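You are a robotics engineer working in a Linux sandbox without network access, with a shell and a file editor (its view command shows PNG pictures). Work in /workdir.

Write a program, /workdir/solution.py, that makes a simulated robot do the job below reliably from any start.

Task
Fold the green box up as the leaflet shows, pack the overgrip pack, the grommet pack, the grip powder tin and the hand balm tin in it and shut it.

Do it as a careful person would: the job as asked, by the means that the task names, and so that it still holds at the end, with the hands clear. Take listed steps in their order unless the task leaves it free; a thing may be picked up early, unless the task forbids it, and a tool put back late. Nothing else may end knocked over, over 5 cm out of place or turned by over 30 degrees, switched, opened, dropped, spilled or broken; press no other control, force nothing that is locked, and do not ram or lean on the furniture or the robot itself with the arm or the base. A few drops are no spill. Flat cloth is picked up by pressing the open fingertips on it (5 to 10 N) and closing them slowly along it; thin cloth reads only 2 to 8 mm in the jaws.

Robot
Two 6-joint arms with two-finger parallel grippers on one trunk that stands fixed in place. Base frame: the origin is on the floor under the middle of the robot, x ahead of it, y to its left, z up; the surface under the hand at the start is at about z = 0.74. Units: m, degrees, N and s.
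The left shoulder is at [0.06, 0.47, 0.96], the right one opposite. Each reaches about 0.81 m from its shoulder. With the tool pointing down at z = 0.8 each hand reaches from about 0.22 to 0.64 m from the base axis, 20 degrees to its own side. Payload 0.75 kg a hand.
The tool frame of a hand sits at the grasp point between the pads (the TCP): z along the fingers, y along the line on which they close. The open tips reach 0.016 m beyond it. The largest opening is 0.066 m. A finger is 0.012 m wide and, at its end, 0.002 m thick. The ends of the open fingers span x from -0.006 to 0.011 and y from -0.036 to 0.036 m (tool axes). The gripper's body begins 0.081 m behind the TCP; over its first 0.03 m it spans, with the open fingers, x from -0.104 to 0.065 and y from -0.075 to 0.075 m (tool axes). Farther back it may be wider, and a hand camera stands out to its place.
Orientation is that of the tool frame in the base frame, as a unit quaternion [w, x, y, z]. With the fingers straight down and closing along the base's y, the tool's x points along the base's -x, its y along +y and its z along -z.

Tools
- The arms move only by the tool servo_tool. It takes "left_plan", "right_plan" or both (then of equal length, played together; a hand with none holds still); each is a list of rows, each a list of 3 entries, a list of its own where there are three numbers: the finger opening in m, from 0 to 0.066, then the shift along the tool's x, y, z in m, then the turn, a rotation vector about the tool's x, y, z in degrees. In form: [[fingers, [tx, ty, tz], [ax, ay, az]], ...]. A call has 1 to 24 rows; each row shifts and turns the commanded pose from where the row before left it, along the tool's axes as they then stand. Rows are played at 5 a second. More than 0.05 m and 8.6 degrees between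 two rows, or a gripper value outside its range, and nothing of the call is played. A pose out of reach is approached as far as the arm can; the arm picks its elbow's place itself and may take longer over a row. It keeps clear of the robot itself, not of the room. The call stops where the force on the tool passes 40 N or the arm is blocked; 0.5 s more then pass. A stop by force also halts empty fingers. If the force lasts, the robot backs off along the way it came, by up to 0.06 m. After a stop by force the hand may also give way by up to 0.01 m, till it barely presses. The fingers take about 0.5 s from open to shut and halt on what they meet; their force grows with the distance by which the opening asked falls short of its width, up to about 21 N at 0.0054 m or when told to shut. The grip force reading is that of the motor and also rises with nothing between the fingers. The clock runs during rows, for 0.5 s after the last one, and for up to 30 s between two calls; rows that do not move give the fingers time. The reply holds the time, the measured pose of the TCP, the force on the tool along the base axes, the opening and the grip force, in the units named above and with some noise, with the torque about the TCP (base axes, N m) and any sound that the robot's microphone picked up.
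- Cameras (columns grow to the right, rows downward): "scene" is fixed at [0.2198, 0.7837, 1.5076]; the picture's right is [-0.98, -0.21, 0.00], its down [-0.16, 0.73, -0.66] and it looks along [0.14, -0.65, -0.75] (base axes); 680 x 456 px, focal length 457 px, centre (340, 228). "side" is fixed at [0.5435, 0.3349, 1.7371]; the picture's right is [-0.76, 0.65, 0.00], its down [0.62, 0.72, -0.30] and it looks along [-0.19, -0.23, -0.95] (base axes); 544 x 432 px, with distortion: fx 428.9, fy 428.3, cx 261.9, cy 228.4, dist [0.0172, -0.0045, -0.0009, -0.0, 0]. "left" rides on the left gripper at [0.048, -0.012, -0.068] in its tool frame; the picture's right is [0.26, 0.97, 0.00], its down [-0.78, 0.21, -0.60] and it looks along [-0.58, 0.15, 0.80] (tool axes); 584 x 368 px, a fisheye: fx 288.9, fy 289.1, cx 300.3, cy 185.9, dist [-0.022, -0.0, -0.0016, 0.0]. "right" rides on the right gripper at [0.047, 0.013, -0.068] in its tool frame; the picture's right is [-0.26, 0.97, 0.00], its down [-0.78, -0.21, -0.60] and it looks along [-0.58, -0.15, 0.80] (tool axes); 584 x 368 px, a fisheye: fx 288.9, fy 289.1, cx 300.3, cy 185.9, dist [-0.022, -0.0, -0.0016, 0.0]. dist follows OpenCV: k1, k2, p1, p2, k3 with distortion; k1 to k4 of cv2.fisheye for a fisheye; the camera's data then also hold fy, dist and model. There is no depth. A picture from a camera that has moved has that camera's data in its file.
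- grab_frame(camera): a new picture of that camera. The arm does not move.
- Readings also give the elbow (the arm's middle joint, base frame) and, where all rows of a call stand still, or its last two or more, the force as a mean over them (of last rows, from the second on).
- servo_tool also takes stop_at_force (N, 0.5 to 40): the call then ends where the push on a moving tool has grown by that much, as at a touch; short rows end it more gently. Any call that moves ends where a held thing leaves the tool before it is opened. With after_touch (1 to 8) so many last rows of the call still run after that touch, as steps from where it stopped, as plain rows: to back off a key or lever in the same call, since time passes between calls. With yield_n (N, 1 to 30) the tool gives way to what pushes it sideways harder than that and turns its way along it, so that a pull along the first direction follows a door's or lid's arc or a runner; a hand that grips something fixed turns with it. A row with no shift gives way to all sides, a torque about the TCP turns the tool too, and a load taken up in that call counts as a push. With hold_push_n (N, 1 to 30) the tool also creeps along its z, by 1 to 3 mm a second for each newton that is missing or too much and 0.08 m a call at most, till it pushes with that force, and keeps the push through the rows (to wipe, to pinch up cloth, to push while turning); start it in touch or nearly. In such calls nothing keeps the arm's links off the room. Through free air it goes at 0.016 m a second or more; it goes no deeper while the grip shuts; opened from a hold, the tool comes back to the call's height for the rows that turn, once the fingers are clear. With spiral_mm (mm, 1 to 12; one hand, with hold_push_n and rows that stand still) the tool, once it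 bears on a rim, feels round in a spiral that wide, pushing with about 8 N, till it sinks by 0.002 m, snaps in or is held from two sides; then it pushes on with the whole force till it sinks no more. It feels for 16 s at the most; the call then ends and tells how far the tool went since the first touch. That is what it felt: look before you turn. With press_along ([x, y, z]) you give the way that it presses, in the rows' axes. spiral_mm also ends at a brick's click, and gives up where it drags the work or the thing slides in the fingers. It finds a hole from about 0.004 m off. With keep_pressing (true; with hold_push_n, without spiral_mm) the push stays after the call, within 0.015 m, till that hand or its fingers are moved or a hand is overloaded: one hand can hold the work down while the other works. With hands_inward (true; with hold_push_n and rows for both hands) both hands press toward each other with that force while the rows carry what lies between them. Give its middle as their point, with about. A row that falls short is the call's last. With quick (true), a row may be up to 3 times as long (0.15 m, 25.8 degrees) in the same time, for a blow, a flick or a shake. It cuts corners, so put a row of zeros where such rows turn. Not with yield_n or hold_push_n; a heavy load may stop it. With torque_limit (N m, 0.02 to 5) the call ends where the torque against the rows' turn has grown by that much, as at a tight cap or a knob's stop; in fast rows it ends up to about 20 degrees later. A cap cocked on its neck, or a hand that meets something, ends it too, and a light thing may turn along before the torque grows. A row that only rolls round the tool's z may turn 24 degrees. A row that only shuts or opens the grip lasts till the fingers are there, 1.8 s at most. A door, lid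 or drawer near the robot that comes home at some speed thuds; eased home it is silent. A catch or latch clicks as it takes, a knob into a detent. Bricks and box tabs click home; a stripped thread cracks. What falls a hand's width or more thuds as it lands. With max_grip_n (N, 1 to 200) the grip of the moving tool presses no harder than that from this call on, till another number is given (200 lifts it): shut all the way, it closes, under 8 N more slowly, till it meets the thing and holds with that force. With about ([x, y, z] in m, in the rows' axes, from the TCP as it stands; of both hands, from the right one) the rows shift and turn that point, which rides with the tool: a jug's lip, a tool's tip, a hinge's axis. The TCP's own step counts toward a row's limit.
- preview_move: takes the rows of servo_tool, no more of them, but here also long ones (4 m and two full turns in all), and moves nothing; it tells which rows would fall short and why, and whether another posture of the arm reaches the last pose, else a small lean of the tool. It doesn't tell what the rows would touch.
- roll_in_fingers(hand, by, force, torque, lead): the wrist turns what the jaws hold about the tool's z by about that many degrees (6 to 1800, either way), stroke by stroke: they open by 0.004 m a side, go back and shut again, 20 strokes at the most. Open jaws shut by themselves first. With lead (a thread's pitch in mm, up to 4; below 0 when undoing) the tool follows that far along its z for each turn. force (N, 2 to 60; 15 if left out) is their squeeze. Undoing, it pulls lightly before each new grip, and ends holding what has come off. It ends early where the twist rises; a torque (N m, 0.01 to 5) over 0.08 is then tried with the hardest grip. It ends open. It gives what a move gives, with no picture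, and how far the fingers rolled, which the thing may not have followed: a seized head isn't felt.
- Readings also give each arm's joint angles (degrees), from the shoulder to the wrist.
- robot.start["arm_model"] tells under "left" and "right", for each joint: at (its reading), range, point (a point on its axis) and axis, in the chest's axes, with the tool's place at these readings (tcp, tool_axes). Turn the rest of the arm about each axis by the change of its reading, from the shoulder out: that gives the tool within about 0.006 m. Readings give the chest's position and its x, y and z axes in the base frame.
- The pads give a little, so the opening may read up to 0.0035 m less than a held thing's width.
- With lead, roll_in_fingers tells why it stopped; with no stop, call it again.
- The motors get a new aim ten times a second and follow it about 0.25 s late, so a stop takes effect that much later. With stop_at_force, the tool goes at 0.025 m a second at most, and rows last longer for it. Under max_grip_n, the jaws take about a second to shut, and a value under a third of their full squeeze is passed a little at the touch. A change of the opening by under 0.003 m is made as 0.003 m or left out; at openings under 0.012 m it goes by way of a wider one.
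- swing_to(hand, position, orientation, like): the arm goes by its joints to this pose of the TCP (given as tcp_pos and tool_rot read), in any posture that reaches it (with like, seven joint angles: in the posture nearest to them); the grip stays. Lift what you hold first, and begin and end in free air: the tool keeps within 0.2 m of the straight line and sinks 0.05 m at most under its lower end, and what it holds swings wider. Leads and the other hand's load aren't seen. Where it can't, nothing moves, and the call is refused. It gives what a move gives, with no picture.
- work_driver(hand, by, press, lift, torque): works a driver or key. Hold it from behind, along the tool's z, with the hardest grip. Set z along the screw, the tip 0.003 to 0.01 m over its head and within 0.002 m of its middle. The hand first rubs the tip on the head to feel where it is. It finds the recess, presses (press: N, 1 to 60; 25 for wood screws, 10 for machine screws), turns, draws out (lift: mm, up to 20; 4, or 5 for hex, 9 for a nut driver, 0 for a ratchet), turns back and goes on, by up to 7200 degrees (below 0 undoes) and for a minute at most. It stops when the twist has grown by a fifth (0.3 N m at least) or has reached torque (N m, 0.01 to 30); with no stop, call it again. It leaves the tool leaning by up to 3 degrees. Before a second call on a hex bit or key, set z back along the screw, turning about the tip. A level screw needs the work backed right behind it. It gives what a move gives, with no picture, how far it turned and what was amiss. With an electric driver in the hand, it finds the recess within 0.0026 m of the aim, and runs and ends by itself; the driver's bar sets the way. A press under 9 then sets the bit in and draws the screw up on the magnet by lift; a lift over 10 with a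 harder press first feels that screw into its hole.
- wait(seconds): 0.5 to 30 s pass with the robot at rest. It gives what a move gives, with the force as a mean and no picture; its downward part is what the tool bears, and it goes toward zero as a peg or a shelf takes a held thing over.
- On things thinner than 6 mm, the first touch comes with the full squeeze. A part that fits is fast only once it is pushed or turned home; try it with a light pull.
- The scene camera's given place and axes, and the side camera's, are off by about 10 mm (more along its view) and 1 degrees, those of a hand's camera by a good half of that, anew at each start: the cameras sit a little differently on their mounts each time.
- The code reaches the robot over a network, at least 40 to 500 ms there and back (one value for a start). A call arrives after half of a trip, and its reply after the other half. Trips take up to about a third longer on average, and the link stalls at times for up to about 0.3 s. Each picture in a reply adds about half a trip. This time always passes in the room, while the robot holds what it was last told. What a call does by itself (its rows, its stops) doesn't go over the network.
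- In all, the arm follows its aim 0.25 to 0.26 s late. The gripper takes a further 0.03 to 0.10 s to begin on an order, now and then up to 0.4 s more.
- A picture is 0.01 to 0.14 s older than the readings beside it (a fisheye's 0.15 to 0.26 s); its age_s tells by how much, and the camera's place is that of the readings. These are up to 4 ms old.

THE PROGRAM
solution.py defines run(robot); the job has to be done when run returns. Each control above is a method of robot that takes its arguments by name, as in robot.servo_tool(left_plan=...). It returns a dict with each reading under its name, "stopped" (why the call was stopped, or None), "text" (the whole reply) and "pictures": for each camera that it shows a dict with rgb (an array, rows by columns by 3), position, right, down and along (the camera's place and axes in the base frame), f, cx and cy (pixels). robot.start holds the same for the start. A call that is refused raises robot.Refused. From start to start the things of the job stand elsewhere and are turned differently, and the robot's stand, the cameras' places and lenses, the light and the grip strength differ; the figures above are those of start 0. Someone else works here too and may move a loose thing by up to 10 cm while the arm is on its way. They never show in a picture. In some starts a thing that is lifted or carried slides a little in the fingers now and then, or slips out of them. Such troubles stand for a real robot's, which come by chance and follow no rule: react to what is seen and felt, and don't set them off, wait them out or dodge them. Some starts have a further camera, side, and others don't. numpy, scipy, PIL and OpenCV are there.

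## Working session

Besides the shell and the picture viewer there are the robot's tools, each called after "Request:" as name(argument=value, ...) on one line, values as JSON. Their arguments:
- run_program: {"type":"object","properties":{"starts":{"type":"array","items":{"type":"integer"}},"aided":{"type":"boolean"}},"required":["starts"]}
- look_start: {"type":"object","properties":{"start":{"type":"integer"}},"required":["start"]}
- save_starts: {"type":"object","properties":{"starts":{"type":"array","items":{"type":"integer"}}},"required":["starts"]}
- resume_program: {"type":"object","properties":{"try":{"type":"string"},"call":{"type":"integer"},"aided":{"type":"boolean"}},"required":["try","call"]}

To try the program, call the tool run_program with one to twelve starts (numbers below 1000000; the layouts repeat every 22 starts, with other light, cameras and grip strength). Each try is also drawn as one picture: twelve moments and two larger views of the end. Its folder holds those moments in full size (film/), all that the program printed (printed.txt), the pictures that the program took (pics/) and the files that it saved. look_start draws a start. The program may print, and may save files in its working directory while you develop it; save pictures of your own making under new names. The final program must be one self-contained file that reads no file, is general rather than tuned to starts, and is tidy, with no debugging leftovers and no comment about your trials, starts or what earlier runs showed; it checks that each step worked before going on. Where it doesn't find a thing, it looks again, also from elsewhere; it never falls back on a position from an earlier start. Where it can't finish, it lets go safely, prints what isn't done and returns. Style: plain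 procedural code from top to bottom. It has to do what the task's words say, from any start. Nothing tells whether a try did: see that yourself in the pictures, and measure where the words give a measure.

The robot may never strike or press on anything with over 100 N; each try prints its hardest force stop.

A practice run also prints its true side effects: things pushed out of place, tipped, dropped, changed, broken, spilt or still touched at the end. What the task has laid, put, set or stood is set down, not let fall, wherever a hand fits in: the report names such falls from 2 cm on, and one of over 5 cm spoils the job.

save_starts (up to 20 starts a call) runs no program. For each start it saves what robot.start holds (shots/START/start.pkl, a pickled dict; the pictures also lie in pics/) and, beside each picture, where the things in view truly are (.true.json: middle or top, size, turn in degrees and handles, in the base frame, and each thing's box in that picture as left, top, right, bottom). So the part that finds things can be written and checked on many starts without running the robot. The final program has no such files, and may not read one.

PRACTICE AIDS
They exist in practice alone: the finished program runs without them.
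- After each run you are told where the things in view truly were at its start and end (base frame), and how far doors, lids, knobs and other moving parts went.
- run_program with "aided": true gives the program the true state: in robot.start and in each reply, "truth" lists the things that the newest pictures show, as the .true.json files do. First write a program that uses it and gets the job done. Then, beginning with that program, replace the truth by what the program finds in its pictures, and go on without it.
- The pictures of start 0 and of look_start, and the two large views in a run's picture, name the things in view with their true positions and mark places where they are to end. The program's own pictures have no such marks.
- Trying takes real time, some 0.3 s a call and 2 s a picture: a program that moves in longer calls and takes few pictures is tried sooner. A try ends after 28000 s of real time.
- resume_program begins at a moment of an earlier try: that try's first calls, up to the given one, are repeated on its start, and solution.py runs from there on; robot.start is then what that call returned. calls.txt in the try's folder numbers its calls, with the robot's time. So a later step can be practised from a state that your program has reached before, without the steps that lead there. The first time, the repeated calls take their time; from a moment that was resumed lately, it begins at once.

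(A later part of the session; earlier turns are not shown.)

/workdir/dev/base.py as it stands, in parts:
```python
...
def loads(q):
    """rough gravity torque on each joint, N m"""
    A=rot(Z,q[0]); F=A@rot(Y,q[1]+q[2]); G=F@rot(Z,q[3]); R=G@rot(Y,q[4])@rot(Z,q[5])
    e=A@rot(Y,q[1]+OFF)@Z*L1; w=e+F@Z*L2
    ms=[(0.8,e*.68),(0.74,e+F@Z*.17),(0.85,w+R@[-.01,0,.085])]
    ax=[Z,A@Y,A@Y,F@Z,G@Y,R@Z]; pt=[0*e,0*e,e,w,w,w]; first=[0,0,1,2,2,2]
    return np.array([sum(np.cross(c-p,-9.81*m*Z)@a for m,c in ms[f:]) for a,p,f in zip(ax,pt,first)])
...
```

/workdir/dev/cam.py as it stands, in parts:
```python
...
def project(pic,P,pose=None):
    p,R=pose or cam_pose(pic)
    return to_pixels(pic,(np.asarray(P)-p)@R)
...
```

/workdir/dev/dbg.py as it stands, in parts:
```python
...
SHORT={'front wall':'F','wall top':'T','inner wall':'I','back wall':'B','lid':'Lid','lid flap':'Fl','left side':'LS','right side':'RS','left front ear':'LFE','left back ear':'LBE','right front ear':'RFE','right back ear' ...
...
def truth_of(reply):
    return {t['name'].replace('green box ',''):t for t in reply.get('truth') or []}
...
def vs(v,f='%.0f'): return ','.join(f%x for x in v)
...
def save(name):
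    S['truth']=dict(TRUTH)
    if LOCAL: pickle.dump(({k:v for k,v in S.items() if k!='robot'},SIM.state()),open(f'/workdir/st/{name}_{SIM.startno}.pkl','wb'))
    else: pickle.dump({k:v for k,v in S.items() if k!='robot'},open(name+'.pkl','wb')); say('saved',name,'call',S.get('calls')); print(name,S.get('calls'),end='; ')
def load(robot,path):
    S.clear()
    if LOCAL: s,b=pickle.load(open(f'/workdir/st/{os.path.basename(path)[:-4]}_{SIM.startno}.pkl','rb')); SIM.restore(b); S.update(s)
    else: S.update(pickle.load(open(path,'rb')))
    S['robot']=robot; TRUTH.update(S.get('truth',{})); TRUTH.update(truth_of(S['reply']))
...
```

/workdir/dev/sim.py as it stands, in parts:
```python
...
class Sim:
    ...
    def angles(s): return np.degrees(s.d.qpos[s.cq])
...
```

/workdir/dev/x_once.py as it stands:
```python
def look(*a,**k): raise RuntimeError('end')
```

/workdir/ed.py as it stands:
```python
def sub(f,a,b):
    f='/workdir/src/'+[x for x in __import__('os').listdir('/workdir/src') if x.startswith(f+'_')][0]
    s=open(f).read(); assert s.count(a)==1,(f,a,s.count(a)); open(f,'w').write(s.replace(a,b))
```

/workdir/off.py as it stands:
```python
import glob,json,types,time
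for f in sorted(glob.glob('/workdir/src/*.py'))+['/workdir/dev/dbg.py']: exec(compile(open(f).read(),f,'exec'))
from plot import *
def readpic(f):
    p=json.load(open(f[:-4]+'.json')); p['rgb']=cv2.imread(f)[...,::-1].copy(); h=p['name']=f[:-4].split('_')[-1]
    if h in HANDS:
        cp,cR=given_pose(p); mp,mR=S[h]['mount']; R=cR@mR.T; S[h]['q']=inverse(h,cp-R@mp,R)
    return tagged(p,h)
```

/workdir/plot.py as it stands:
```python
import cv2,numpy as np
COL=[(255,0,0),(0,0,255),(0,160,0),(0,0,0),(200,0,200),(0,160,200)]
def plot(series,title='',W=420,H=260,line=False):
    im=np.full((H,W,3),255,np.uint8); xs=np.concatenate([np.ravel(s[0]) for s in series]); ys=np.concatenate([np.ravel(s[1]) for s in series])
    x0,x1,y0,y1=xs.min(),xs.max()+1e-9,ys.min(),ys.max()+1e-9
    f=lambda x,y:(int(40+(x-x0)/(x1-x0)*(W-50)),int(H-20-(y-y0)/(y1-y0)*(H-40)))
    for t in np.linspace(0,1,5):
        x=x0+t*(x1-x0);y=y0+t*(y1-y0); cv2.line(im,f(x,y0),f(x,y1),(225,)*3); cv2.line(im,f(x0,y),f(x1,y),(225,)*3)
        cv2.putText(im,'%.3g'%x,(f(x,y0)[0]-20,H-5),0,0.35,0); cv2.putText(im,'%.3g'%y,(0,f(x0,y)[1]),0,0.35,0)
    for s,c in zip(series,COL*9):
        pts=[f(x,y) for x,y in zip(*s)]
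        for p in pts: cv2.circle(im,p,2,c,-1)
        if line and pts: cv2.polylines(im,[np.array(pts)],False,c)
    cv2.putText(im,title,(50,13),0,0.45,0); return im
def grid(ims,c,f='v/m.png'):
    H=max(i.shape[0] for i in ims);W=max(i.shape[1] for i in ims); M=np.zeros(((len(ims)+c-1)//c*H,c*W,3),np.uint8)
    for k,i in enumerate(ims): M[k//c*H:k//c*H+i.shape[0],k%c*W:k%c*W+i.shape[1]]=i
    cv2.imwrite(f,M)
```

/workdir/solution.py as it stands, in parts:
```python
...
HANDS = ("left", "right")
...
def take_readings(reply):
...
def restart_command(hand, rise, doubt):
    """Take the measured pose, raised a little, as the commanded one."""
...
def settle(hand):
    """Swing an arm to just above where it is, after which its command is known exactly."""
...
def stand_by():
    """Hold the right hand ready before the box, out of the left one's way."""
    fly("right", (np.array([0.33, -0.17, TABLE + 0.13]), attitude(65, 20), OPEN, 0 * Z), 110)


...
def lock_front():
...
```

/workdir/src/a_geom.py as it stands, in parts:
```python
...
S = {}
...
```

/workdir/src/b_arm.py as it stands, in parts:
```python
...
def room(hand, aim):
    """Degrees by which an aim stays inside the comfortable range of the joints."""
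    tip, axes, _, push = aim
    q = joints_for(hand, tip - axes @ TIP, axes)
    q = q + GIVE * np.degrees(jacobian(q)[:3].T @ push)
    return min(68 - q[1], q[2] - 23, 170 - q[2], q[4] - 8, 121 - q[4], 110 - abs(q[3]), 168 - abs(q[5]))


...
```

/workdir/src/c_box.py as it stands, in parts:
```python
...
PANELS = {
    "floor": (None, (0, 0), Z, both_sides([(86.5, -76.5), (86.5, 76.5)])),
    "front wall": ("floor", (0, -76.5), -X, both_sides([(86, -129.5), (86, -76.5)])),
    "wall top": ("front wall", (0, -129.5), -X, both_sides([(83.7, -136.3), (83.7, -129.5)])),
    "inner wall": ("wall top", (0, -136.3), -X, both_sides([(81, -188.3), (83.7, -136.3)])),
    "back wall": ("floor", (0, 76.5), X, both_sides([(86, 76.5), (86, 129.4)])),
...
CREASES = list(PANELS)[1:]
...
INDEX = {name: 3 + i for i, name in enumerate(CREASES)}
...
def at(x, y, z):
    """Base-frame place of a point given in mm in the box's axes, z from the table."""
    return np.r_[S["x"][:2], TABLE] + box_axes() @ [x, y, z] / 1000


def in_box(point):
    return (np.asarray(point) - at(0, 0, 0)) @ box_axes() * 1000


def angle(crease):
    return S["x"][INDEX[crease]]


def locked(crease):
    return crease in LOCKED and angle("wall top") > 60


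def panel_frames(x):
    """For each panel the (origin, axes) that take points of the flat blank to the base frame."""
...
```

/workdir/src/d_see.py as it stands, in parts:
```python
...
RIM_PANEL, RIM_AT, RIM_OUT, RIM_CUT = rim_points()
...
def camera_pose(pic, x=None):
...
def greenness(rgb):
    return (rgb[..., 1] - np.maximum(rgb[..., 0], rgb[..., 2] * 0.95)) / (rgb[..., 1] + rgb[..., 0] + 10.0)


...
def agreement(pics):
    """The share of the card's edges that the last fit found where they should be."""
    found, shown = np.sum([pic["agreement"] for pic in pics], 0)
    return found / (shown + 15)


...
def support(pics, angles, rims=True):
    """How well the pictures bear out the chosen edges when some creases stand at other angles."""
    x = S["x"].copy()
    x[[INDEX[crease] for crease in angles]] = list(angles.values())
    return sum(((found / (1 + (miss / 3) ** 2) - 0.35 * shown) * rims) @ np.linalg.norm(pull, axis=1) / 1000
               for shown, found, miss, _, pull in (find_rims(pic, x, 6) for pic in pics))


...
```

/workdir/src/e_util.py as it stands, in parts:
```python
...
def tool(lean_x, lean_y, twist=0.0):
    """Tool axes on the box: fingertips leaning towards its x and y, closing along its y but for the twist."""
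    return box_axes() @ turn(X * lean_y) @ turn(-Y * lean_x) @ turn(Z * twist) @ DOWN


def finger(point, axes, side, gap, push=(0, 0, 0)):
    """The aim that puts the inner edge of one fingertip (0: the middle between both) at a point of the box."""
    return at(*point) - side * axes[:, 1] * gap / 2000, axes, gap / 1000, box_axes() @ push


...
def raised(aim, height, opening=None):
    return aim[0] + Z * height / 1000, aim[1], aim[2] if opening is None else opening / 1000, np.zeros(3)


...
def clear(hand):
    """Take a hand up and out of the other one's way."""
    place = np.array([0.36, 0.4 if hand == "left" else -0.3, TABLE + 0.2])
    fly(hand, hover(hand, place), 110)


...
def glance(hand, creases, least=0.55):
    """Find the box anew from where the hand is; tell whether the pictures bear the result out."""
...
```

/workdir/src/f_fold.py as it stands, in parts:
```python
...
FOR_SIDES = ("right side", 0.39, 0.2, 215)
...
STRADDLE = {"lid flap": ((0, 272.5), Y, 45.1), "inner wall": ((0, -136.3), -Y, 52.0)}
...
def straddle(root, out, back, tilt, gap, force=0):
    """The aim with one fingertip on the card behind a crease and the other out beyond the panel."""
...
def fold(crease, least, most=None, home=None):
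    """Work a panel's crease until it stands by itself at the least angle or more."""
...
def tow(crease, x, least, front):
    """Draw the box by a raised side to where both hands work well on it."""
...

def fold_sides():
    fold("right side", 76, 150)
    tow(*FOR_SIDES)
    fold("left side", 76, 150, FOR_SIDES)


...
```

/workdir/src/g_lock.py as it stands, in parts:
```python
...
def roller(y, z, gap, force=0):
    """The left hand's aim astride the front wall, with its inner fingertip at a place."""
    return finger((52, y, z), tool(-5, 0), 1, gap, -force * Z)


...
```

```bash
cd /workdir && cat > t48.py <<'E'
exec(open('/workdir/off.py').read())
import pickle,sys
st=pickle.load(open('runs/075_start220/inner.pkl','rb'))
S.update(st if 'x' in st else st['S'])
P='runs/074_start220/pics/'
def go(ids,creases):
    global pictures
    pics=[readpic(P+'%d_%s.png'%(i,n)) for i,n in zip(ids,('scene','side','left'))]
    pictures=lambda hand: pics
    ok=glance('left',creases,0.7)
    print(ids,ok,'%.2f'%agreement(pics),vs(S['x'][:3]*[1e3,1e3,1]),{SHORT[n]:round(angle(n)) for n in CREASES if abs(angle(n))>2})
    return pics
def tell_look(results,pics): pass
go((510,511,513),['left side','right side','inner wall'])
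go((520,521,523),['right side','right front ear','right back ear'])
_sc=search_creases
def search_creases(c,pics):
    if len(c)==2: pickle.dump((dict(S),pics),open('/tmp/sc220.pkl','wb'))
    _sc(c,pics)
pics=go((550,551,553),["front wall", "inner wall", "left side", "right side"])
E
python t48.py
cat > t49.py <<'E'
exec(open('/workdir/off.py').read())
import pickle
st,pics=pickle.load(open('/tmp/sc220.pkl','rb')); S.update(st)
creases=['front wall','inner wall']
panels = [name in creases or parent in creases and angle(name) < 5 for name, (parent, *_) in PANELS.items()]
own = RIM_CUT & np.array(panels)[RIM_PANEL]
Fs=np.arange(30,106,5); Is=np.arange(30,106,5)
np.set_printoptions(precision=0,linewidth=220)
for pp in ([pics[0]],[pics[1]],[pics[2]]):
    print(pp[0]['name']); print('   ',Is*1.)
    for F in Fs: print('%3d'%F,np.array([support(pp,{'front wall':F,'inner wall':I},own) for I in Is]))
E
time python t49.py
```

```text
(510, 511, 513) True 0.92 387,201,-7 {'I': 45, 'LS': 79, 'LFE': 83, 'LBE': 82, 'RS': 74, 'RFE': 84, 'RBE': 85}
(520, 521, 523) True 0.90 377,202,-7 {'I': 44, 'LS': 79, 'LFE': 83, 'LBE': 82, 'RS': 85, 'RFE': 83, 'RBE': 85}
(550, 551, 553) True 0.80 387,247,-3 {'F': 102, 'I': 75, 'LS': 79, 'LFE': 85, 'LBE': 82, 'RS': 83, 'RFE': 85, 'RBE': 85}
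scene
    [ 30.  35.  40.  45.  50.  55.  60.  65.  70.  75.  80.  85.  90.  95. 100. 105.]
 30 [-1. -1. -1. -0. -5. -3. -2. -2. -1. -1. -1. -2. -2. -1. -1. -1.]
 35 [ 0.  0.  1. -2. -1. -1. -1. -1. -1. -1. -1. -1. -1. -1. -1. -0.]
 40 [ 1.  1. -1. -0. -0.  0. -0. -1. -1. -1. -1. -1. -0. -0. -0.  0.]
 45 [ 1.  1.  1.  1. -0. -0. -0. -1. -0. -0. -0. -0. -0.  0.  0.  1.]
 50 [ 1.  1. -1. -1. -0. -0. -1. -0. -0. -0. -0.  0.  0.  1.  1.  1.]
 55 [-1. -1. -0. -0. -1. -0. -0.  0. -0. -0.  0.  0.  0.  0.  1.  1.]
 60 [-2. -1. -1. -1. -1. -1. -1. -1. -1. -1. -1. -1. -0. -0.  0. -0.]
 65 [-1. -1. -1. -1. -1. -1. -1. -1. -1. -1. -1. -0. -0. -0. -0.  0.]
 70 [-1. -1. -1. -1. -1. -1. -1. -0. -0. -0. -0.  0.  0.  0.  0.  0.]
 75 [-1. -1. -1. -1. -1. -0. -0. -0. -0. -0.  0.  0. -0. -0.  0. -0.]
 80 [-1. -0. -0. -0. -0. -0. -0. -0. -0. -0. -0. -0. -0. -0. -0. -0.]
 85 [-0. -0. -0.  0.  0.  0.  0.  0.  0.  0.  0. -0.  0. -0.  0.  0.]
 90 [ 0.  0.  0.  0.  0.  0.  0.  0.  0.  0. -0.  0. -0.  0.  0.  0.]
 95 [ 0.  0.  0.  0. -0. -0. -0. -0.  0. -0.  0. -0.  0.  0.  0.  0.]
100 [-0.  0.  0.  0.  0.  0.  0.  0.  0.  0.  0. -0.  0.  0.  0.  0.]
105 [0. 0. 0. 0. 0. 0. 0. 0. 0. 0. 0. 0. 0. 0. 0. 0.]
side
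    [ 30.  35.  40.  45.  50.  55.  60.  65.  70.  75.  80.  85.  90.  95. 100. 105.]
 30 [-2. -2. -1. -1. -1. -1. -1.  1.  1.  1. -0. -0.  0.  0.  1.  1.]
 35 [-1. -1. -1. -1. -1. -1.  1.  1.  1.  0.  0.  1.  1.  2.  2.  2.]
 40 [-0. -0. -0. -1. -0.  2.  2.  2.  0.  1.  1.  2.  2.  3.  3.  3.]
 45 [-0. -0. -0.  0.  2.  2.  2.  1.  1.  2.  3.  3.  3.  4.  4.  3.]
 50 [-0.  0. -0.  2.  2.  2.  2.  2.  3.  3.  4.  4.  4.  4.  4.  4.]
 55 [0. 1. 2. 2. 2. 3. 4. 4. 4. 4. 5. 4. 4. 5. 4. 4.]
 60 [2. 2. 2. 2. 5. 5. 5. 5. 4. 4. 4. 4. 4. 4. 4. 4.]
 65 [2. 2. 2. 6. 5. 5. 5. 4. 4. 4. 4. 4. 4. 4. 4. 4.]
 70 [2. 2. 5. 5. 4. 4. 4. 4. 3. 3. 3. 3. 3. 3. 3. 3.]
 75 [2. 5. 4. 3. 3. 3. 3. 3. 3. 3. 3. 3. 3. 2. 3. 3.]
 80 [3. 3. 2. 3. 2. 2. 2. 2. 2. 2. 2. 2. 2. 2. 2. 2.]
 85 [1. 1. 1. 1. 1. 1. 1. 1. 1. 1. 1. 1. 1. 1. 1. 1.]
 90 [ 0. -0.  0.  0.  0. -0. -0. -0. -0. -0.  0.  0.  0.  0.  0.  0.]
 95 [0. 0. 0. 0. 0. 0. 0. 0. 0. 0. 0. 0. 0. 0. 0. 0.]
100 [0. 0. 0. 0. 0. 0. 0. 0. 0. 0. 0. 0. 0. 0. 0. 0.]
105 [0. 0. 0. 0. 0. 0. 0. 0. 0. 0. 0. 0. 0. 0. 0. 0.]
left
    [ 30.  35.  40.  45.  50.  55.  60.  65.  70.  75.  80.  85.  90.  95. 100. 105.]
 30 [-21. -22. -23. -24. -24. -19.  -4.  -4.  -3. -10. -12.  -9.  -5.  -1.  -2.  -6.]
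 35 [-22. -24. -24. -24. -16.  -3.  -3.  -3. -12. -11.  -5.   2.   2.  -6.  -6.  -6.]
 40 [-24. -24. -24. -13.  -3.  -3.  -2. -12.  -8.   3.   4.  -5.  -6.  -5.  -7.  -6.]
 45 [-23. -23.  -8.  -2.  -2.  -3.  -8.   7.   7.  -6.  -5.  -5.  -5.  -6.  -5.  -4.]
 50 [-17.  -2.  -2.  -1.  -5.   7.   9.  -4.  -5.  -5.  -5.  -4.  -5.  -6.  -5.  -4.]
 55 [-2. -2. -0.  6.  4. -7. -8. -8. -8. -8. -7. -8. -7. -7. -8. -4.]
 60 [ -2.   1.  -3. -11. -11. -10.  -9.  -9.  -8.  -9.  -8.  -7.  -7.  -6.  -4.  -0.]
 65 [ -3. -11. -10. -10.  -9.  -9.  -9.  -8.  -8.  -8.  -8.  -7.  -7.  -6.  -3.   1.]
 70 [ -9.  -9.  -9. -10.  -9.  -9. -10.  -9.  -8.  -7.  -7.  -7.  -6.  -3.   3.   1.]
 75 [-10. -10. -10. -10. -10.  -9.  -9.  -9.  -8.  -8.  -8.  -7.  -4.   1.   5.  -1.]
 80 [-11. -11. -11. -10.  -8. -10.  -9.  -9.  -8.  -7.  -7.  -4.   0.   7.   3.  -1.]
 85 [-11. -10.  -9.  -9.  -9.  -8.  -8.  -8.  -7.  -6.  -3.   1.   8.   6.  -0.  -1.]
 90 [-12. -11. -10. -10. -10. -10.  -9.  -8.  -7.  -5.  -1.   6.   6.   0.  -2.  -2.]
 95 [-3. -4. -4. -3. -2. -1. -1.  0.  2.  6. 12. 12.  6.  5.  4.  4.]
100 [-3. -2. -1. -1.  0.  1.  2.  4.  8. 13.  9.  5.  4.  4.  4.  4.]
105 [-2. -1. -0.  0.  1.  3.  6.  9.  9.  5.  3.  2.  2.  2.  2.  2.]
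real	0m6.914s
user	0m6.479s
sys	0m0.632s
```

```bash
cd /workdir && cat > t50.py <<'E'
exec(open('/workdir/off.py').read())
import pickle
st,pics=pickle.load(open('/tmp/sc220.pkl','rb')); S.update(st)
Fs=np.arange(30,106,5); Is=np.arange(30,106,5)
np.set_printoptions(precision=0,linewidth=220)
M=np.array([[support(pics,{'front wall':F,'inner wall':I}) for I in Is] for F in Fs]); M-=M.max()
print('   ',Is*1.)
for F,r in zip(Fs,M): print('%3d'%F,r)
def cover(pics,angles):
    x=S['x'].copy(); x[[INDEX[c] for c in angles]]=list(angles.values())
    frames=panel_frames(x); tot=[]
    for pic in pics:
        pose=camera_pose(pic,x)
        if 'votes' not in pic:
            g=greenness(pic['rgb']); pic['votes']=np.float32(g>0.07)-((g<0.03)&(pic['rgb'][...,0]>90))
        mask=np.zeros(pic['votes'].shape,np.uint8)
        for n,name in enumerate(PANELS):
            o,R=frames[name]
            cv2.fillPoly(mask,[np.int32(project(pic,pose,o+RIM_AT[RIM_PANEL==n]@R.T).clip(-999,1999).round())],1)
        tot.append((mask*pic['votes']).sum()/100)
    return np.array(tot)
t=time.time()
C=np.array([[cover(pics,{'front wall':F,'inner wall':I}) for I in Is] for F in Fs]); print(time.time()-t)
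for k in range(3):
    M=C[...,k]-C[...,k].max(); print(pics[k]['name'])
    for F,r in zip(Fs,M): print('%3d'%F,r)
E
time python t50.py
```

```text
    [ 30.  35.  40.  45.  50.  55.  60.  65.  70.  75.  80.  85.  90.  95. 100. 105.]
 30 [ -69.  -70.  -77.  -77.  -88.  -81.  -65.  -80.  -79. -100. -108. -105. -100.  -96.  -97. -100.]
 35 [ -69.  -75.  -74.  -82.  -73.  -59.  -75.  -75. -102. -104.  -98.  -90.  -90.  -97.  -99.  -99.]
 40 [ -72.  -71.  -76.  -64.  -53.  -69.  -70.  -98.  -96.  -85.  -83.  -91.  -94.  -93.  -98. -101.]
 45 [ -69.  -72.  -56.  -50.  -67.  -69.  -92.  -79.  -78.  -92.  -91.  -95.  -99. -100.  -99.  -98.]
 50 [-62. -46. -47. -44. -48. -36. -34. -49. -48. -56. -58. -57. -58. -58. -58. -57.]
 55 [-47. -28. -24.   0.  -1. -13. -17. -22. -23. -23. -21. -23. -23. -23. -23. -19.]
 60 [ -71.  -67.  -88.  -99. -102. -104. -104. -104. -104. -105. -104. -103. -104. -102. -101.  -97.]
 65 [ -90. -108. -117. -114. -113. -114. -115. -114. -114. -116. -115. -115. -114. -113. -110. -104.]
 70 [-116. -118. -115. -116. -116. -117. -119. -118. -117. -117. -116. -117. -115. -112. -106. -104.]
 75 [-81. -81. -84. -84. -84. -84. -84. -84. -84. -84. -83. -82. -79. -75. -67. -71.]
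 80 [-79. -80. -81. -80. -78. -81. -80. -80. -79. -78. -78. -75. -70. -64. -63. -66.]
 85 [-84. -84. -83. -83. -84. -83. -83. -82. -82. -81. -78. -74. -66. -62. -68. -69.]
 90 [-73. -72. -72. -72. -72. -71. -71. -70. -68. -67. -63. -56. -49. -54. -56. -57.]
 95 [-60. -61. -61. -60. -59. -59. -58. -57. -55. -52. -45. -39. -44. -46. -46. -47.]
100 [-62. -60. -59. -59. -58. -58. -56. -54. -50. -44. -43. -47. -48. -48. -48. -48.]
105 [-58. -57. -56. -56. -55. -53. -50. -46. -41. -46. -48. -48. -48. -49. -49. -49.]
0.7629165649414062
scene
 30 [-8. -5. -4. -4. -4. -5. -5. -5. -4. -4. -4. -4. -4. -4. -4. -4.]
 35 [-3. -2. -3. -3. -3. -3. -3. -3. -3. -3. -3. -2. -2. -2. -2. -2.]
 40 [-1. -2. -2. -2. -1. -1. -1. -1. -1. -1. -1. -1. -1. -1. -1. -1.]
 45 [-1. -1. -1. -1. -1. -1. -1. -1. -1. -1. -1. -1. -1. -1. -1. -1.]
 50 [ 0. -0. -0. -0. -0. -0. -0. -0. -0. -0. -0. -0. -0. -0. -0. -0.]
 55 [-1. -1. -1. -1. -1. -1. -1. -2. -2. -2. -2. -2. -2. -1. -1. -1.]
 60 [-4. -4. -4. -4. -4. -4. -4. -4. -4. -4. -4. -4. -4. -4. -4. -4.]
 65 [-6. -6. -6. -6. -6. -6. -6. -6. -6. -6. -6. -6. -6. -6. -6. -6.]
 70 [-7. -7. -7. -7. -7. -7. -7. -7. -7. -7. -7. -7. -6. -6. -6. -6.]
 75 [-7. -7. -7. -7. -7. -7. -7. -7. -7. -7. -7. -6. -6. -6. -6. -6.]
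 80 [-7. -7. -7. -7. -7. -7. -7. -7. -7. -7. -6. -6. -6. -6. -6. -6.]
 85 [-7. -7. -7. -7. -7. -7. -7. -7. -6. -6. -6. -6. -6. -6. -6. -6.]
 90 [-7. -7. -7. -7. -7. -7. -6. -6. -6. -6. -6. -6. -6. -6. -6. -6.]
 95 [-7. -7. -6. -6. -6. -6. -6. -6. -6. -6. -6. -6. -6. -6. -6. -6.]
100 [-6. -6. -6. -6. -6. -6. -6. -6. -6. -6. -6. -6. -6. -6. -6. -6.]
105 [-6. -6. -6. -6. -6. -6. -6. -6. -6. -6. -6. -6. -6. -6. -6. -6.]
side
 30 [-2. -2. -2. -2. -1. -1. -1. -1. -1. -1. -1. -1. -1. -1. -1. -1.]
 35 [-2. -2. -1. -1. -1. -1. -1. -1. -1. -1. -1. -1. -1. -1. -1. -1.]
 40 [-2. -1. -1. -1. -1. -1. -1. -1. -1. -1. -1. -1. -1. -1. -1. -1.]
 45 [-1. -1. -1. -1. -1. -1. -1. -1. -1. -1. -1. -1. -1. -1. -1. -1.]
 50 [-1. -1. -1. -1. -0. -0. -0. -0. -0. -0. -0. -0. -0. -0. -0. -0.]
 55 [-1. -1. -0. -0. -0. -0. -0.  0.  0.  0. -0. -0. -0. -0. -0.  0.]
 60 [-0. -0. -0. -0. -0. -0. -0. -0. -0. -0. -0. -0. -0. -0. -0. -0.]
 65 [-0. -0. -0. -0. -0. -0. -0. -0. -0. -0. -0. -0. -0. -0. -0. -0.]
 70 [-1. -1. -1. -1. -1. -1. -1. -1. -1. -1. -1. -1. -1. -1. -1. -1.]
 75 [-1. -1. -1. -1. -1. -1. -1. -1. -1. -1. -1. -1. -1. -1. -1. -1.]
 80 [-1. -1. -1. -1. -1. -1. -1. -1. -1. -1. -1. -1. -1. -1. -1. -1.]
 85 [-2. -2. -2. -2. -2. -2. -2. -2. -2. -2. -2. -2. -2. -2. -2. -2.]
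 90 [-2. -2. -2. -2. -2. -2. -2. -2. -2. -2. -2. -2. -2. -2. -2. -2.]
 95 [-2. -2. -2. -2. -2. -2. -2. -2. -2. -2. -2. -2. -2. -2. -2. -2.]
100 [-2. -2. -2. -2. -2. -2. -2. -2. -2. -2. -2. -2. -2. -2. -2. -2.]
105 [-2. -2. -2. -2. -2. -2. -2. -2. -2. -2. -2. -2. -2. -2. -2. -2.]
left
 30 [-182. -171. -157. -139. -119.  -98.  -75.  -55.  -57.  -59.  -57.  -52.  -48.  -46.  -48.  -50.]
 35 [-168. -152. -133. -112.  -88.  -65.  -47.  -49.  -50.  -46.  -40.  -37.  -39.  -43.  -45.  -46.]
 40 [-144. -123. -100.  -76.  -50.  -37.  -39.  -37.  -32.  -26.  -28.  -33.  -36.  -37.  -38.  -38.]
 45 [-110.  -86.  -60.  -32.  -26.  -25.  -20.  -14.  -17.  -22.  -26.  -27.  -27.  -27.  -27.  -26.]
 50 [-67. -39. -10. -11.  -7.   0.  -3. -10. -14. -15. -16. -16. -15. -15. -14. -13.]
 55 [-14. -11.  -8.  -2.  -7. -14. -18. -19. -20. -20. -20. -19. -18. -17. -16. -14.]
 60 [-26. -21. -27. -34. -38. -39. -40. -41. -40. -40. -39. -37. -36. -35. -33. -32.]
 65 [-49. -56. -59. -61. -62. -63. -63. -62. -61. -60. -59. -57. -55. -54. -52. -51.]
 70 [-81. -84. -85. -86. -86. -86. -85. -84. -83. -81. -79. -77. -76. -74. -72. -72.]
 75 [-92. -93. -94. -94. -94. -93. -92. -90. -88. -86. -84. -82. -80. -79. -78. -78.]
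 80 [-92. -92. -92. -92. -91. -90. -88. -86. -84. -82. -80. -78. -77. -75. -75. -75.]
 85 [-90. -90. -90. -90. -89. -87. -85. -83. -81. -79. -77. -75. -74. -73. -73. -73.]
 90 [-89. -88. -88. -86. -84. -83. -81. -79. -77. -75. -74. -72. -72. -72. -72. -72.]
 95 [-87. -86. -84. -82. -80. -79. -77. -76. -74. -73. -71. -71. -71. -71. -71. -71.]
100 [-83. -82. -80. -78. -77. -76. -74. -73. -72. -71. -71. -71. -71. -71. -71. -71.]
105 [-79. -77. -76. -75. -74. -73. -72. -71. -71. -71. -71. -71. -71. -71. -71. -71.]
real	0m8.028s
user	0m7.403s
sys	0m0.735s
```

```bash
cd /workdir && cp -r src bak/src_2130 && python - <<'E'
from ed import sub
sub('d','''    """Set creases to the angles at which the cut edges of their panels, and of flat ones on them, show best."""''',
'''    """Set creases to the angles at which edges show best: for a single one, those cut round what it turns."""''')
sub('d','''    own = RIM_CUT & np.array(panels)[RIM_PANEL]
''','''    own = len(creases) > 1 or RIM_CUT & np.array(panels)[RIM_PANEL]
''')
E
cat > t51.py <<'E'
exec(open('/workdir/off.py').read())
import pickle,sys,re
def tell_look(results,pics): pass
for run in ('063_start130','064_start139','068_start139'):
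    log=pickle.load(open(f'runs/{run}/log.pkl','rb')); st=pickle.load(open(f'runs/{run}/inner.pkl','rb'))
    files=sorted(glob.glob(f'runs/{run}/pics/*.png'),key=lambda f:int(f.split('/')[-1].split('_')[0]))
    grabs=[i for i,e in enumerate(log) if e['tool']=='grab_frame']
    files=files[-len(grabs):]
    lines=open(f'runs/{run}/out.txt').read().split('\n')
    calls=[int(re.match(r'\[(\d+)',b)[1]) for a,b in zip(lines,lines[1:]) if 'SETBACK' in a and 'look' in b and re.search('T~',b)]
    for c in calls:
        k=[j for j,i in enumerate(grabs) if log[i]['call']==c][0]
        S.clear(); S.update(pickle.loads(pickle.dumps(st)))
        e=log[grabs[k]]; S['x']=e['x'].copy(); S['x'][INDEX['front wall']]=0; S['x'][INDEX['inner wall']]=45
        pics=[readpic(f) for f in files[k-2:k+1]]
        pictures=lambda hand: pics
        T=truth_of(e); t=time.time()
        ok=glance('left',["front wall", "inner wall", "left side", "right side"],0.7)
        print(run,c,[p['name'] for p in pics],ok,'%.2f'%agreement(pics),' '.join(f"{SHORT[n]}={angle(n):.0f}({T[n]['now']:.0f})" for n in ('front wall','wall top','inner wall','left side','right side') if n in T),'%.0fs'%(time.time()-t),flush=True)
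E
time python t51.py; python t47.py 2>&1 | tail -12
```

```text
063_start130 430 ['scene', 'side', 'left'] True 0.90 F=53(52) T=-0(14) I=92(80) LS=86(87) RS=86(86) 17s
063_start130 457 ['scene', 'side', 'left'] True 0.93 F=42(41) T=-0(17) I=95(80) LS=86(87) RS=86(86) 17s
064_start139 430 ['scene', 'side', 'left'] True 0.94 F=54(52) T=-0(16) I=94(80) LS=85(86) RS=85(85) 17s
064_start139 457 ['scene', 'side', 'left'] True 0.93 F=43(41) T=-0(17) I=95(80) LS=85(86) RS=85(85) 19s
064_start139 494 ['scene', 'side', 'left'] True 0.93 F=43(41) T=-0(17) I=95(80) LS=85(86) RS=85(85) 19s
064_start139 531 ['scene', 'side', 'left'] True 0.93 F=43(41) T=-0(17) I=94(80) LS=85(86) RS=85(85) 18s
064_start139 568 ['scene', 'side', 'left'] True 0.94 F=43(41) T=-0(17) I=95(80) LS=85(86) RS=85(85) 16s
068_start139 458 ['scene', 'side', 'left'] True 0.96 F=51(50) T=-0(17) I=95(80) LS=85(86) RS=85(85) 17s
068_start139 496 ['scene', 'side', 'left'] True 0.95 F=50(48) T=-0(17) I=95(80) LS=85(86) RS=85(85) 17s
068_start139 534 ['scene', 'side', 'left'] True 0.95 F=55(53) T=-0(17) I=96(80) LS=85(86) RS=85(85) 18s
068_start139 572 ['scene', 'side', 'left'] True 0.95 F=51(49) T=-0(17) I=95(80) LS=85(86) RS=85(85) 18s
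   search ['front wall', 'inner wall'] 387,248,-3 [55, 45]
   search ['inner wall'] 387,248,-3 [48]
   search ['left side'] 387,248,-3 [79]
   search ['right side'] 387,248,-3 [82]
   ['0.92 387,248,-3']
(550, 551, 553) True 0.92 387,248,-3 {'F': 53, 'I': 50, 'LS': 79, 'LFE': 84, 'LBE': 82, 'RS': 82, 'RFE': 83, 'RBE': 85}
   search ['front wall', 'inner wall'] 387,248,-3 [55, 45]
   search ['inner wall'] 387,248,-3 [48]
   search ['left side'] 387,248,-3 [79]
   search ['right side'] 387,248,-3 [82]
   ['0.92 387,248,-3']
(550, 551, 553) True 0.92 387,248,-3 {'F': 54, 'I': 50, 'LS': 79, 'LFE': 84, 'LBE': 82, 'RS': 82, 'RFE': 83, 'RBE': 86}
real	3m15.680s
user	3m18.283s
sys	0m0.115s
```

```bash
cd /workdir; diff -r bak/src_2130 src; python - <<'E'
import pickle,glob,numpy as np
exec(open('/workdir/off.py').read())
for f in sorted(glob.glob('runs/06[3-4]*/fold_sides.pkl')+glob.glob('runs/07[35]*/fold_sides.pkl')):
    s=pickle.load(open(f,'rb')); T=s['truth']; g=f.replace('fold_sides','inner'); 
    try: t=pickle.load(open(g,'rb'))['truth']
    except: t=None
    print(f.split('/')[1],'%.0f(%.0f) %.0f(%.0f)'%(s['x'][INDEX['left side']],T['left side']['now'],s['x'][INDEX['right side']],T['right side']['now']),'inner %.0f %.0f'%(t['left side']['now'],t['right side']['now']) if t else '',end=' | ')
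E
```

```text
diff -r bak/src_2130/d_see.py src/d_see.py
238c238
<     """Set creases to the angles at which the cut edges of their panels, and of flat ones on them, show best."""
---
>     """Set creases to the angles at which edges show best: for a single one, those cut round what it turns."""
248c248
<     own = RIM_CUT & np.array(panels)[RIM_PANEL]
---
>     own = len(creases) > 1 or RIM_CUT & np.array(panels)[RIM_PANEL]
063_start121 87(87) 85(85) inner 87 86 | 063_start122 86(86) 83(84) inner 87 85 | 063_start123 85(86) 84(84) inner 86 85 | 063_start124 85(86) 84(84) inner 87 86 | 063_start125 83(85) 83(84) inner 85 85 | 063_start126 84(86) 84(84) inner 86 86 | 063_start127 85(86) 85(85) inner 87 86 | 063_start128 84(86) 84(84) inner 86 85 | 063_start129 85(86) 84(84) inner 86 85 | 063_start130 86(86) 85(85) inner 87 86 | 064_start131 85(86) 85(85) inner 87 86 | 064_start132 84(85) 84(84) inner 86 85 | 064_start133 85(86) 85(84) inner 86 86 | 064_start134 85(86) 83(84) inner 86 85 | 064_start135 85(86) 84(84) inner 86 85 | 064_start136 86(87) 85(85) inner 87 86 | 064_start137 85(86) 84(84) inner 86 85 | 064_start138 85(86) 85(85) inner 86 86 | 064_start139 84(85) 83(84) inner 86 85 | 064_start140 85(86) 84(84) inner 86 86 | 064_start141 84(85) 83(84) inner 85 85 | 064_start142 85(86) 84(84) inner 86 86 | 073_start143 86(87) 84(85) inner 87 86 | 073_start144 84(86) 85(84) inner 85 74 | 073_start145 85(86) 85(85) inner 86 86 | 073_start146 85(86) 84(85) inner 86 86 | 073_start147 85(86) 85(85) inner 86 86 | 073_start148 85(86) 83(84) inner 85 85 | 073_start149 85(86) 84(84) inner 86 86 | 073_start150 84(85) 85(84) inner 86 85 | 073_start151 85(86) 84(84) inner 87 85 | 073_start152 85(86) 83(84) inner 86 85 | 073_start153 85(86) 85(84) inner 86 85 | 073_start154 84(85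) 83(83) inner 85 84 | 075_start155 85(86) 84(84) inner 86 85 | 075_start156 85(86) 84(85) inner 86 86 | 075_start157 84(86) 84(85) inner 86 86 | 075_start158 86(86) 85(86) inner 87 87 | 075_start159 85(85) 83(84) inner 85 85 | 075_start160 84(85) 85(84) inner 85 85 | 075_start161 85(86) 86(85) inner 87 87 | 075_start162 84(86) 84(84) inner 86 85 | 075_start163 85(86) 84(84) inner 86 86 | 075_start164 85(86) 84(84) inner 86 86 | 075_start216 85(86) 83(83) inner 86 84 | 075_start220 85(86) 83(82) inner 86 84 | 
```

```bash
cd /workdir && grep -B8 -A14 "saved inner" runs/073_start144/out.txt | cut -c1-190 | head -40; python - <<'E'
from ed import sub
sub('f','''    fold("right side", 76, 150)
    tow(*FOR_SIDES)
    fold("left side", 76, 150, FOR_SIDES)''','''    fold("right side", 80, 150)
    tow(*FOR_SIDES)
    fold("left side", 80, 150, FOR_SIDES)''')
sub('e','''def fly(hand, aim, height):
    """Rise to a height in mm over the table, cross to above the aim and come down to it."""
    here = S[hand]["aim"]
''','''def skyline():
    """The height in mm that clears the front wall while it stands up unlocked."""
    return 135 * (angle("front wall") > 20 and not locked("front wall"))


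def fly(hand, aim, height):
    """Rise to a height in mm over the table, cross to above the aim and come down to it."""
    here, height = S[hand]["aim"], max(height, skyline() * (hand == "left"))
''')
sub('e','''    for point, least in ((at(x, y, 110), 0.7), (at(x / 2, y / 2, 190), 0.66), (at(x / 2 - 60, y / 2, 250), 0.55)):
''','''    near = at(x, y, max(110, skyline()))
    for point, least in ((near, 0.7), (at(x / 2, y / 2, 190), 0.66), (at(x / 2 - 60, y / 2, 250), 0.55)):
''')
sub('g','''            return
        look("front wall", "inner wall", "left side", "right side", over=(0, -60))''','''            return
        S["x"][INDEX["front wall"]] = 50
        look("front wall", "inner wall", "left side", "right side", over=(0, -60))''')
E
cat > t52.py <<'E'
exec(open('/workdir/off.py').read())
import pickle
S.update(pickle.load(open('runs/075_start220/inner.pkl','rb')))
for pose in ((0.37,0.2,-8),(0.35,0.14,-8),(0.39,0.27,-3),(0.37,0.12,-8),(0.36,0.3,-15),(0.41,0.2,5)):
    S['x'][:3]=pose; row=[]
    for name,aim in (('sqL',straddle(*STRADDLE['left side'][:2],25,0,62,14)),('sqR',straddle(*STRADDLE['right side'][:2],25,0,62,14)),('pinchL',straddle(*STRADDLE['left side'][:2],15,0,48)),('pin',finger((0,25,3.5),tool(0,-20),0,0)),('roller',roller(-45,98,66))):
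        row.append(name+' '+'/'.join('%.0f'%room('left',raised(aim,h-in_box(aim[0])[2])) for h in (75,110,135)))
    print(pose,' | '.join(row))
E
python t52.py
```

```text
[296] rocked: F=-2 |l miss -3,-3,-1 g53/0 F -1,-4,18  
[302] look 0.87 206/221 57/66 err 1,-1,-0 T~0(6) I~7(3): F=-1 T=6  
[307] rocked: T=37 I=19 y=206 |l miss -1,-0,0 g55/0 F 6,-6,18  
[313] look 0.86 202/222 66/75 err 0,-1,0 T~0(16) I~21(5): T=16 I=5 y=208  
[317] rocked: T=18 I=7 |l miss -2,-2,-1 g49/0 F 3,-4,19  
[323] look 0.86 195/211 68/80 err 1,-0,0 T~0(18) I~25(7) RS~81(74):   
[327] rocked: T=63 I=18 y=206 |l miss 0,2,-1 g48/0 F 5,-4,21  
[333] look 0.83 171/191 66/79 err 1,-1,0 T~0(33) I~41(7) RS~82(74): T=33 I=7  
saved inner call 333
[341] roof: F=88 T=44 I=10 LS=85 LFE=90 RFE=99 |r miss 2,-1,-0 g0/24 F -1,-11,6  
[343] roof: F=92 T=61 I=14 RS=81 LFE=113 RFE=110 |r miss 2,-2,-2 g0/24 F -1,-16,10  
[346] both: F=91 T=89 I=22 LS=89 RS=89 LFE=94 RFE=93 y=203 |l miss -0,-0,2 g41/0 F 11,-9,2  
[348] rolled: F=89 T=96 I=63 LS=90 RS=90 LFE=90 RFE=90 x=370 |l miss 3,3,7 g20/27 F -12,12,12  
[350] pinched: T=72 I=108 RS=89 x=372 y=208 |l miss 3,2,6 g8/30 F -12,12,11  
[359] press 19: T=82 I=98 y=201 |r miss -1,-2,0 g0/23 F 1,-2,16 |l miss 4,0,6 g10/1 F 2,-1,1  ['click, click']
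[370] look 0.93 286/301 211/216 err -1,-1,-0 : x=375 y=112  
saved lock_front call 370
[374] rocked: RW=7 x=372 |l miss -0,1,-1 g47/0 F 10,0,18  
[380] look 0.93 242/249 74/77 err -0,1,-1 :   
[384] rocked: RW=17 x=369 yaw=-6 |l miss -1,2,-1 g48/0 F 7,-1,18  
[390] look 0.92 240/247 72/76 err -0,-0,-1 :   
[394] rocked: RW=71 y=110 |l miss -0,2,-1 g45/0 F 4,1,22  
[400] look 0.91 208/217 71/74 err -1,0,-0 : RW=38  
(0.37, 0.2, -8) sqL 35/42/46 | sqR 32/35/37 | pinchL 35/42/46 | pin 32/37/41 | roller 28/30/32
(0.35, 0.14, -8) sqL 38/44/49 | sqR 28/31/32 | pinchL 38/44/49 | pin 30/35/39 | roller 21/24/25
(0.39, 0.27, -3) sqL 33/40/45 | sqR 34/37/39 | pinchL 33/40/45 | pin 33/38/42 | roller 33/36/38
(0.37, 0.12, -8) sqL 41/47/51 | sqR 22/25/26 | pinchL 41/47/51 | pin 33/38/41 | roller 14/16/16
(0.36, 0.3, -15) sqL 30/32/35 | sqR 38/42/44 | pinchL 29/32/34 | pin 37/42/47 | roller 41/44/46
(0.41, 0.2, 5) sqL 39/45/49 | sqR 28/31/32 | pinchL 39/45/49 | pin 29/35/39 | roller 21/23/24
```

```bash
cd /workdir; sed -n '478,522p' runs/074_start220/calls.txt | cut -c1-150; cat mkstate; ls dev | tr '\n' ' '
```

```text
478 949.3 s wait
479 949.4 s grab_frame
480 957.0 s servo_tool
481 958.6 s servo_tool
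482 960.5 s servo_tool
483 964.2 s servo_tool
484 966.2 s servo_tool
485 970.1 s servo_tool
486 970.2 s grab_frame
487 970.5 s grab_frame
488 971.7 s wait
489 971.8 s grab_frame
490 977.4 s servo_tool
491 979.1 s servo_tool
492 981.0 s servo_tool
493 984.4 s servo_tool
494 985.9 s servo_tool
495 991.4 s servo_tool
496 993.0 s servo_tool
497 999.6 s wait
498 1002.5 s servo_tool
499 1005.1 s wait
500 1007.6 s servo_tool
501 1009.5 s servo_tool
502 1013.7 s servo_tool
503 1015.4 s servo_tool
504 1017.5 s servo_tool
505 1019.0 s servo_tool
506 1020.7 s servo_tool
507 1023.1 s servo_tool
508 1024.0 s swing_to
509 1025.5 s servo_tool
510 1027.1 s servo_tool
511 1029.4 s servo_tool
512 1030.3 s swing_to
513 1034.5 s servo_tool
514 1036.4 s servo_tool
515 1036.6 s grab_frame
516 1036.8 s grab_frame
517 1038.0 s wait
518 1038.2 s grab_frame
519 1059.4 s servo_tool
520 1061.0 s servo_tool
521 1062.9 s servo_tool
522 1067.1 s servo_tool
#!/usr/bin/env python
# mkstate run basestate call -> runs/run/c<call>.pkl
exec(open('/workdir/off.py').read())
run,st,c=sys.argv[1],sys.argv[2],int(sys.argv[3])
S.update(pickle.load(open(f'runs/{run}/{st}.pkl','rb'))); T=S['truth']
for r in pickle.load(open(f'runs/{run}/log.pkl','rb')):
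    if r['call']>c: break
    T.update(truth_of(r)); last=r
    if r['tool']!='grab_frame': take_readings(r)
S['x']=r['x']; S['calls']=c
for h in HANDS:
    a=last['aim'][h]; S[h].update(command=last['cmd'][h],aim=a,lead=last['lead'][h],aim_q=joints_for(h,a[0]-a[1]@TIP,a[1]))
pickle.dump(dict(S),open(f'runs/{run}/c{c}.pkl','wb')); print(vs(S['x'][:17]*([1e3,1e3]+[1]*15)))
base.py cam.py dbg.py drops.py e2.py e3.py l0.py l1.py l2.py l3.py l4.py l5.py l6.py m1.py main.py noside.py outline.py r0.py r1.py r2.py r3.py sim.py t.py x1.py x2.py x3.py x60.py x_once.py x_pinch.py x_prim.py x_stow.py y0.py y1.py y2.py y3.py y4.py y5.py y6.py y7.py y8.py z1.py z1l.py 
```

```bash
cd /workdir && cat > dev/p220.py <<'E'

def run(robot):
    load(robot,'/workdir/runs/075_start220/inner.pkl'); S['calls']=512
    S['x'][:3]=0.377,0.202,-7
    for n,v in {'inner wall':44,'left side':79,'right side':85,'left front ear':83,'right front ear':83}.items(): S['x'][INDEX[n]]=v
    take_readings(robot.start)
    for h in HANDS: restart_command(h,0.006,0.006)
    for h in HANDS: settle(h)
    stand_by()
    S["x"][INDEX["front wall"]] = 50
    look("front wall", "inner wall", "left side", "right side", over=(0, -60))
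    lock_front(); save('lock_front'); print('DONE')
E
EXTRA=dev/p220.py ./mk && tail -3 solution.py
```

```text
    lock_front(); save('lock_front'); print('DONE')
FROM=None
UNTIL=''; run=quiet(run)
```

Request:
resume_program(try="074_start220", call=512, aided=true)

```text
start 220: the program ran to its end; ended at 1245 s after 89 calls; force stops 3, the hardest at 51 N; side effects: none; picture: runs/078_start220/film.png
truly, at the start (base frame, m): green box middle [0.35, 0.233, 0.741], turned -27.0 degrees; overgrip pack middle [0.346, -0.09, 0.758], turned -2.0 degrees; green box inside top [0.35, 0.234, 0.743], turned -27.0 degrees; grommet pack middle [0.426, -0.092, 0.758], turned -2.0 degrees; grip powder tin middle [0.342, -0.195, 0.758], turned -2.0 degrees; hand balm tin middle [0.422, -0.197, 0.758], turned -2.0 degrees; goods board middle [0.383, -0.146, 0.746], turned -2.0 degrees; green box right side middle [0.451, 0.182, 0.741], turned to -0.0 degrees (shut 90.0, open 0.0); green box front wall middle [0.303, 0.141, 0.741], turned to -0.0 degrees (shut 90.0, open 0.0); green box right front ear middle [0.404, 0.09, 0.741], turned to -0.0 degrees (shut 90.0, open 0.0); green box wall top middle [0.289, 0.114, 0.741], turned to -0.0 degrees (shut 90.0, open 0.0); green box inner wall middle [0.276, 0.088, 0.741], turned to -0.0 degrees (shut 90.0, open 0.0); green box back wall middle [0.396, 0.325, 0.741], turned to -0.0 degrees (shut 90.0, open 0.0); green box right back ear middle [0.497, 0.273, 0.741], turned to 0.0 degrees (shut 90.0, open 0.0); green box left side middle [0.249, 0.284, 0.741], turned to -0.0 degrees (shut 90.0, open 0.0); box leaflet middle [0.64, 0.123, 0.873], turned -102.0 degrees
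truly, at the end (base frame, m): green box middle [0.379, 0.121, 0.742], turned -7.0 degrees; overgrip pack middle [0.346, -0.09, 0.758], turned -2.0 degrees; green box inside top [0.379, 0.123, 0.743], turned -7.0 degrees; grommet pack middle [0.426, -0.092, 0.758], turned -2.0 degrees; grip powder tin middle [0.342, -0.195, 0.758], turned -2.0 degrees; hand balm tin middle [0.422, -0.197, 0.758], turned -2.0 degrees; green box wall top middle [0.37, 0.048, 0.795], turned to 78.9 degrees (shut 90.0, open 0.0); green box inner wall middle [0.37, 0.052, 0.77], turned to 100.2 degrees (shut 90.0, open 0.0); green box front wall middle [0.369, 0.045, 0.768], turned to 89.6 degrees (shut 90.0, open 0.0); green box left side middle [0.293, 0.132, 0.768], turned to 88.8 degrees (shut 90.0, open 0.0); green box left front ear middle [0.312, 0.056, 0.769], turned to 89.6 degrees (shut 90.0, open 0.0); green box right side middle [0.465, 0.11, 0.768], turned to 88.8 degrees (shut 90.0, open 0.0); green box left back ear middle [0.331, 0.205, 0.769], turned to 82.7 degrees (shut 90.0, open 0.0); green box right back ear middle [0.446, 0.189, 0.769], turned to 84.7 degrees (shut 90.0, open 0.0); goods board middle [0.383, -0.146, 0.746], turned -2.0 degrees; green box back wall middle [0.392, 0.224, 0.742], turned to -0.0 degrees (shut 90.0, open 0.0)
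truly, parts that move: green box right side turns from 90 (shut) to 0 (open) degrees: -0 at the start, -0 to 144.6 on the way, 88.8 at the end; green box front wall turns from 90 (shut) to 0 (open) degrees: -0 at the start, -0.3 to 93.5 on the way, 89.6 at the end; green box right front ear turns from 90 (shut) to 0 (open) degrees: -0 at the start, -18.1 to 145.8 on the way, 89.6 at the end; green box wall top turns from 90 (shut) to 0 (open) degrees: -0 at the start, -0.3 to 81.5 on the way, 78.9 at the end; green box inner wall turns from 90 (shut) to 0 (open) degrees: -0 at the start, -0 to 123 on the way, 100.2 at the end; green box back wall turns from 90 (shut) to 0 (open) degrees: -0 at the start, -0.6 to 0.4 on the way, -0 at the end; green box right back ear turns from 90 (shut) to 0 (open) degrees: 0 at the start, -18.4 to 147.7 on the way, 84.7 at the end; green box left side turns from 90 (shut) to 0 (open) degrees: -0 at the start, -0 to 134.9 on the way, 88.8 at the end
inner 560; lock_front 601; DONE
```

```bash
cd /workdir && cut -c1-230 runs/078_start220/out.txt
```

```text
[520] look 0.93 295/306 264/283 200/213 err -1,-1,1 : F=53 T=4 I=48 LS=80 RS=82 LFE=86 LBE=83 RFE=85 RBE=85 x=388 y=249 yaw=-4  
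[530] look 0.86 270/288 225/289 222/242 err -1,-1,1 : x=397 y=247  
[540] look 0.87 263/286 229/273 219/241 err -1,-1,1 : F=51 x=405 y=245  
[550] look 0.86 339/348 204/276 130/148 err -1,-2,1 : RS=85 x=395 y=248  
[553] pinched: LS=88 y=245 |l miss 3,-3,3 g2/32 F -5,4,-0  
[560] look 0.87 256/275 251/298 208/234 err -1,-1,1 : LS=80 x=373 y=201 yaw=-8  
saved inner call 560
[567] roof: F=91 T=8 I=60 RS=84 LFE=94 RFE=99 |r miss -2,1,-1 g0/24 F -2,-11,5  
[569] roof: T=11 I=77 RFE=97 |r miss -0,-1,-1 g0/24 F -2,-10,8  
[572] both: T=12 I=96 LFE=92 RFE=93 y=197 |l miss 1,-8,11 g41/0 F 10,-12,8  
[574] rolled: F=90 T=17 I=118 LS=84 LFE=90 RFE=90 x=377 y=194 |l miss 5,0,25 g25/26 F -11,6,25  
[576] pinched: T=56 I=123 LS=87 RS=87 y=203 |l miss 3,1,15 g8/32 F -9,4,15  
[585] STOP: T=63 I=116 x=375 y=208 stopped in row 9 (left hand): the held thing left the tool; the commanded pose is now the measured one 
[585] press 19:  |r miss 0,0,0 g0/26 F 3,9,0 |l miss 2,6,15 g10/2 F 2,-2,1 stopped in row 9 (left hand): the held thing left the tool; the commanded pose is now the measured one 
[586] press 25:  |r miss -1,1,3 g0/26 F -1,-9,17 |l miss 2,6,15 g10/2 F 2,-2,0  
[589] press 30: T=82 I=99 LS=89 RS=89 |r miss -1,1,2 g0/25 F 0,-4,22 |l miss 2,5,15 g9/3 F 7,-5,-1  ['click, click']
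[601] look 0.88 318/326 194/256 181/188 err -0,-1,0 : T=79 I=100 x=379 y=121  
saved lock_front call 601
```

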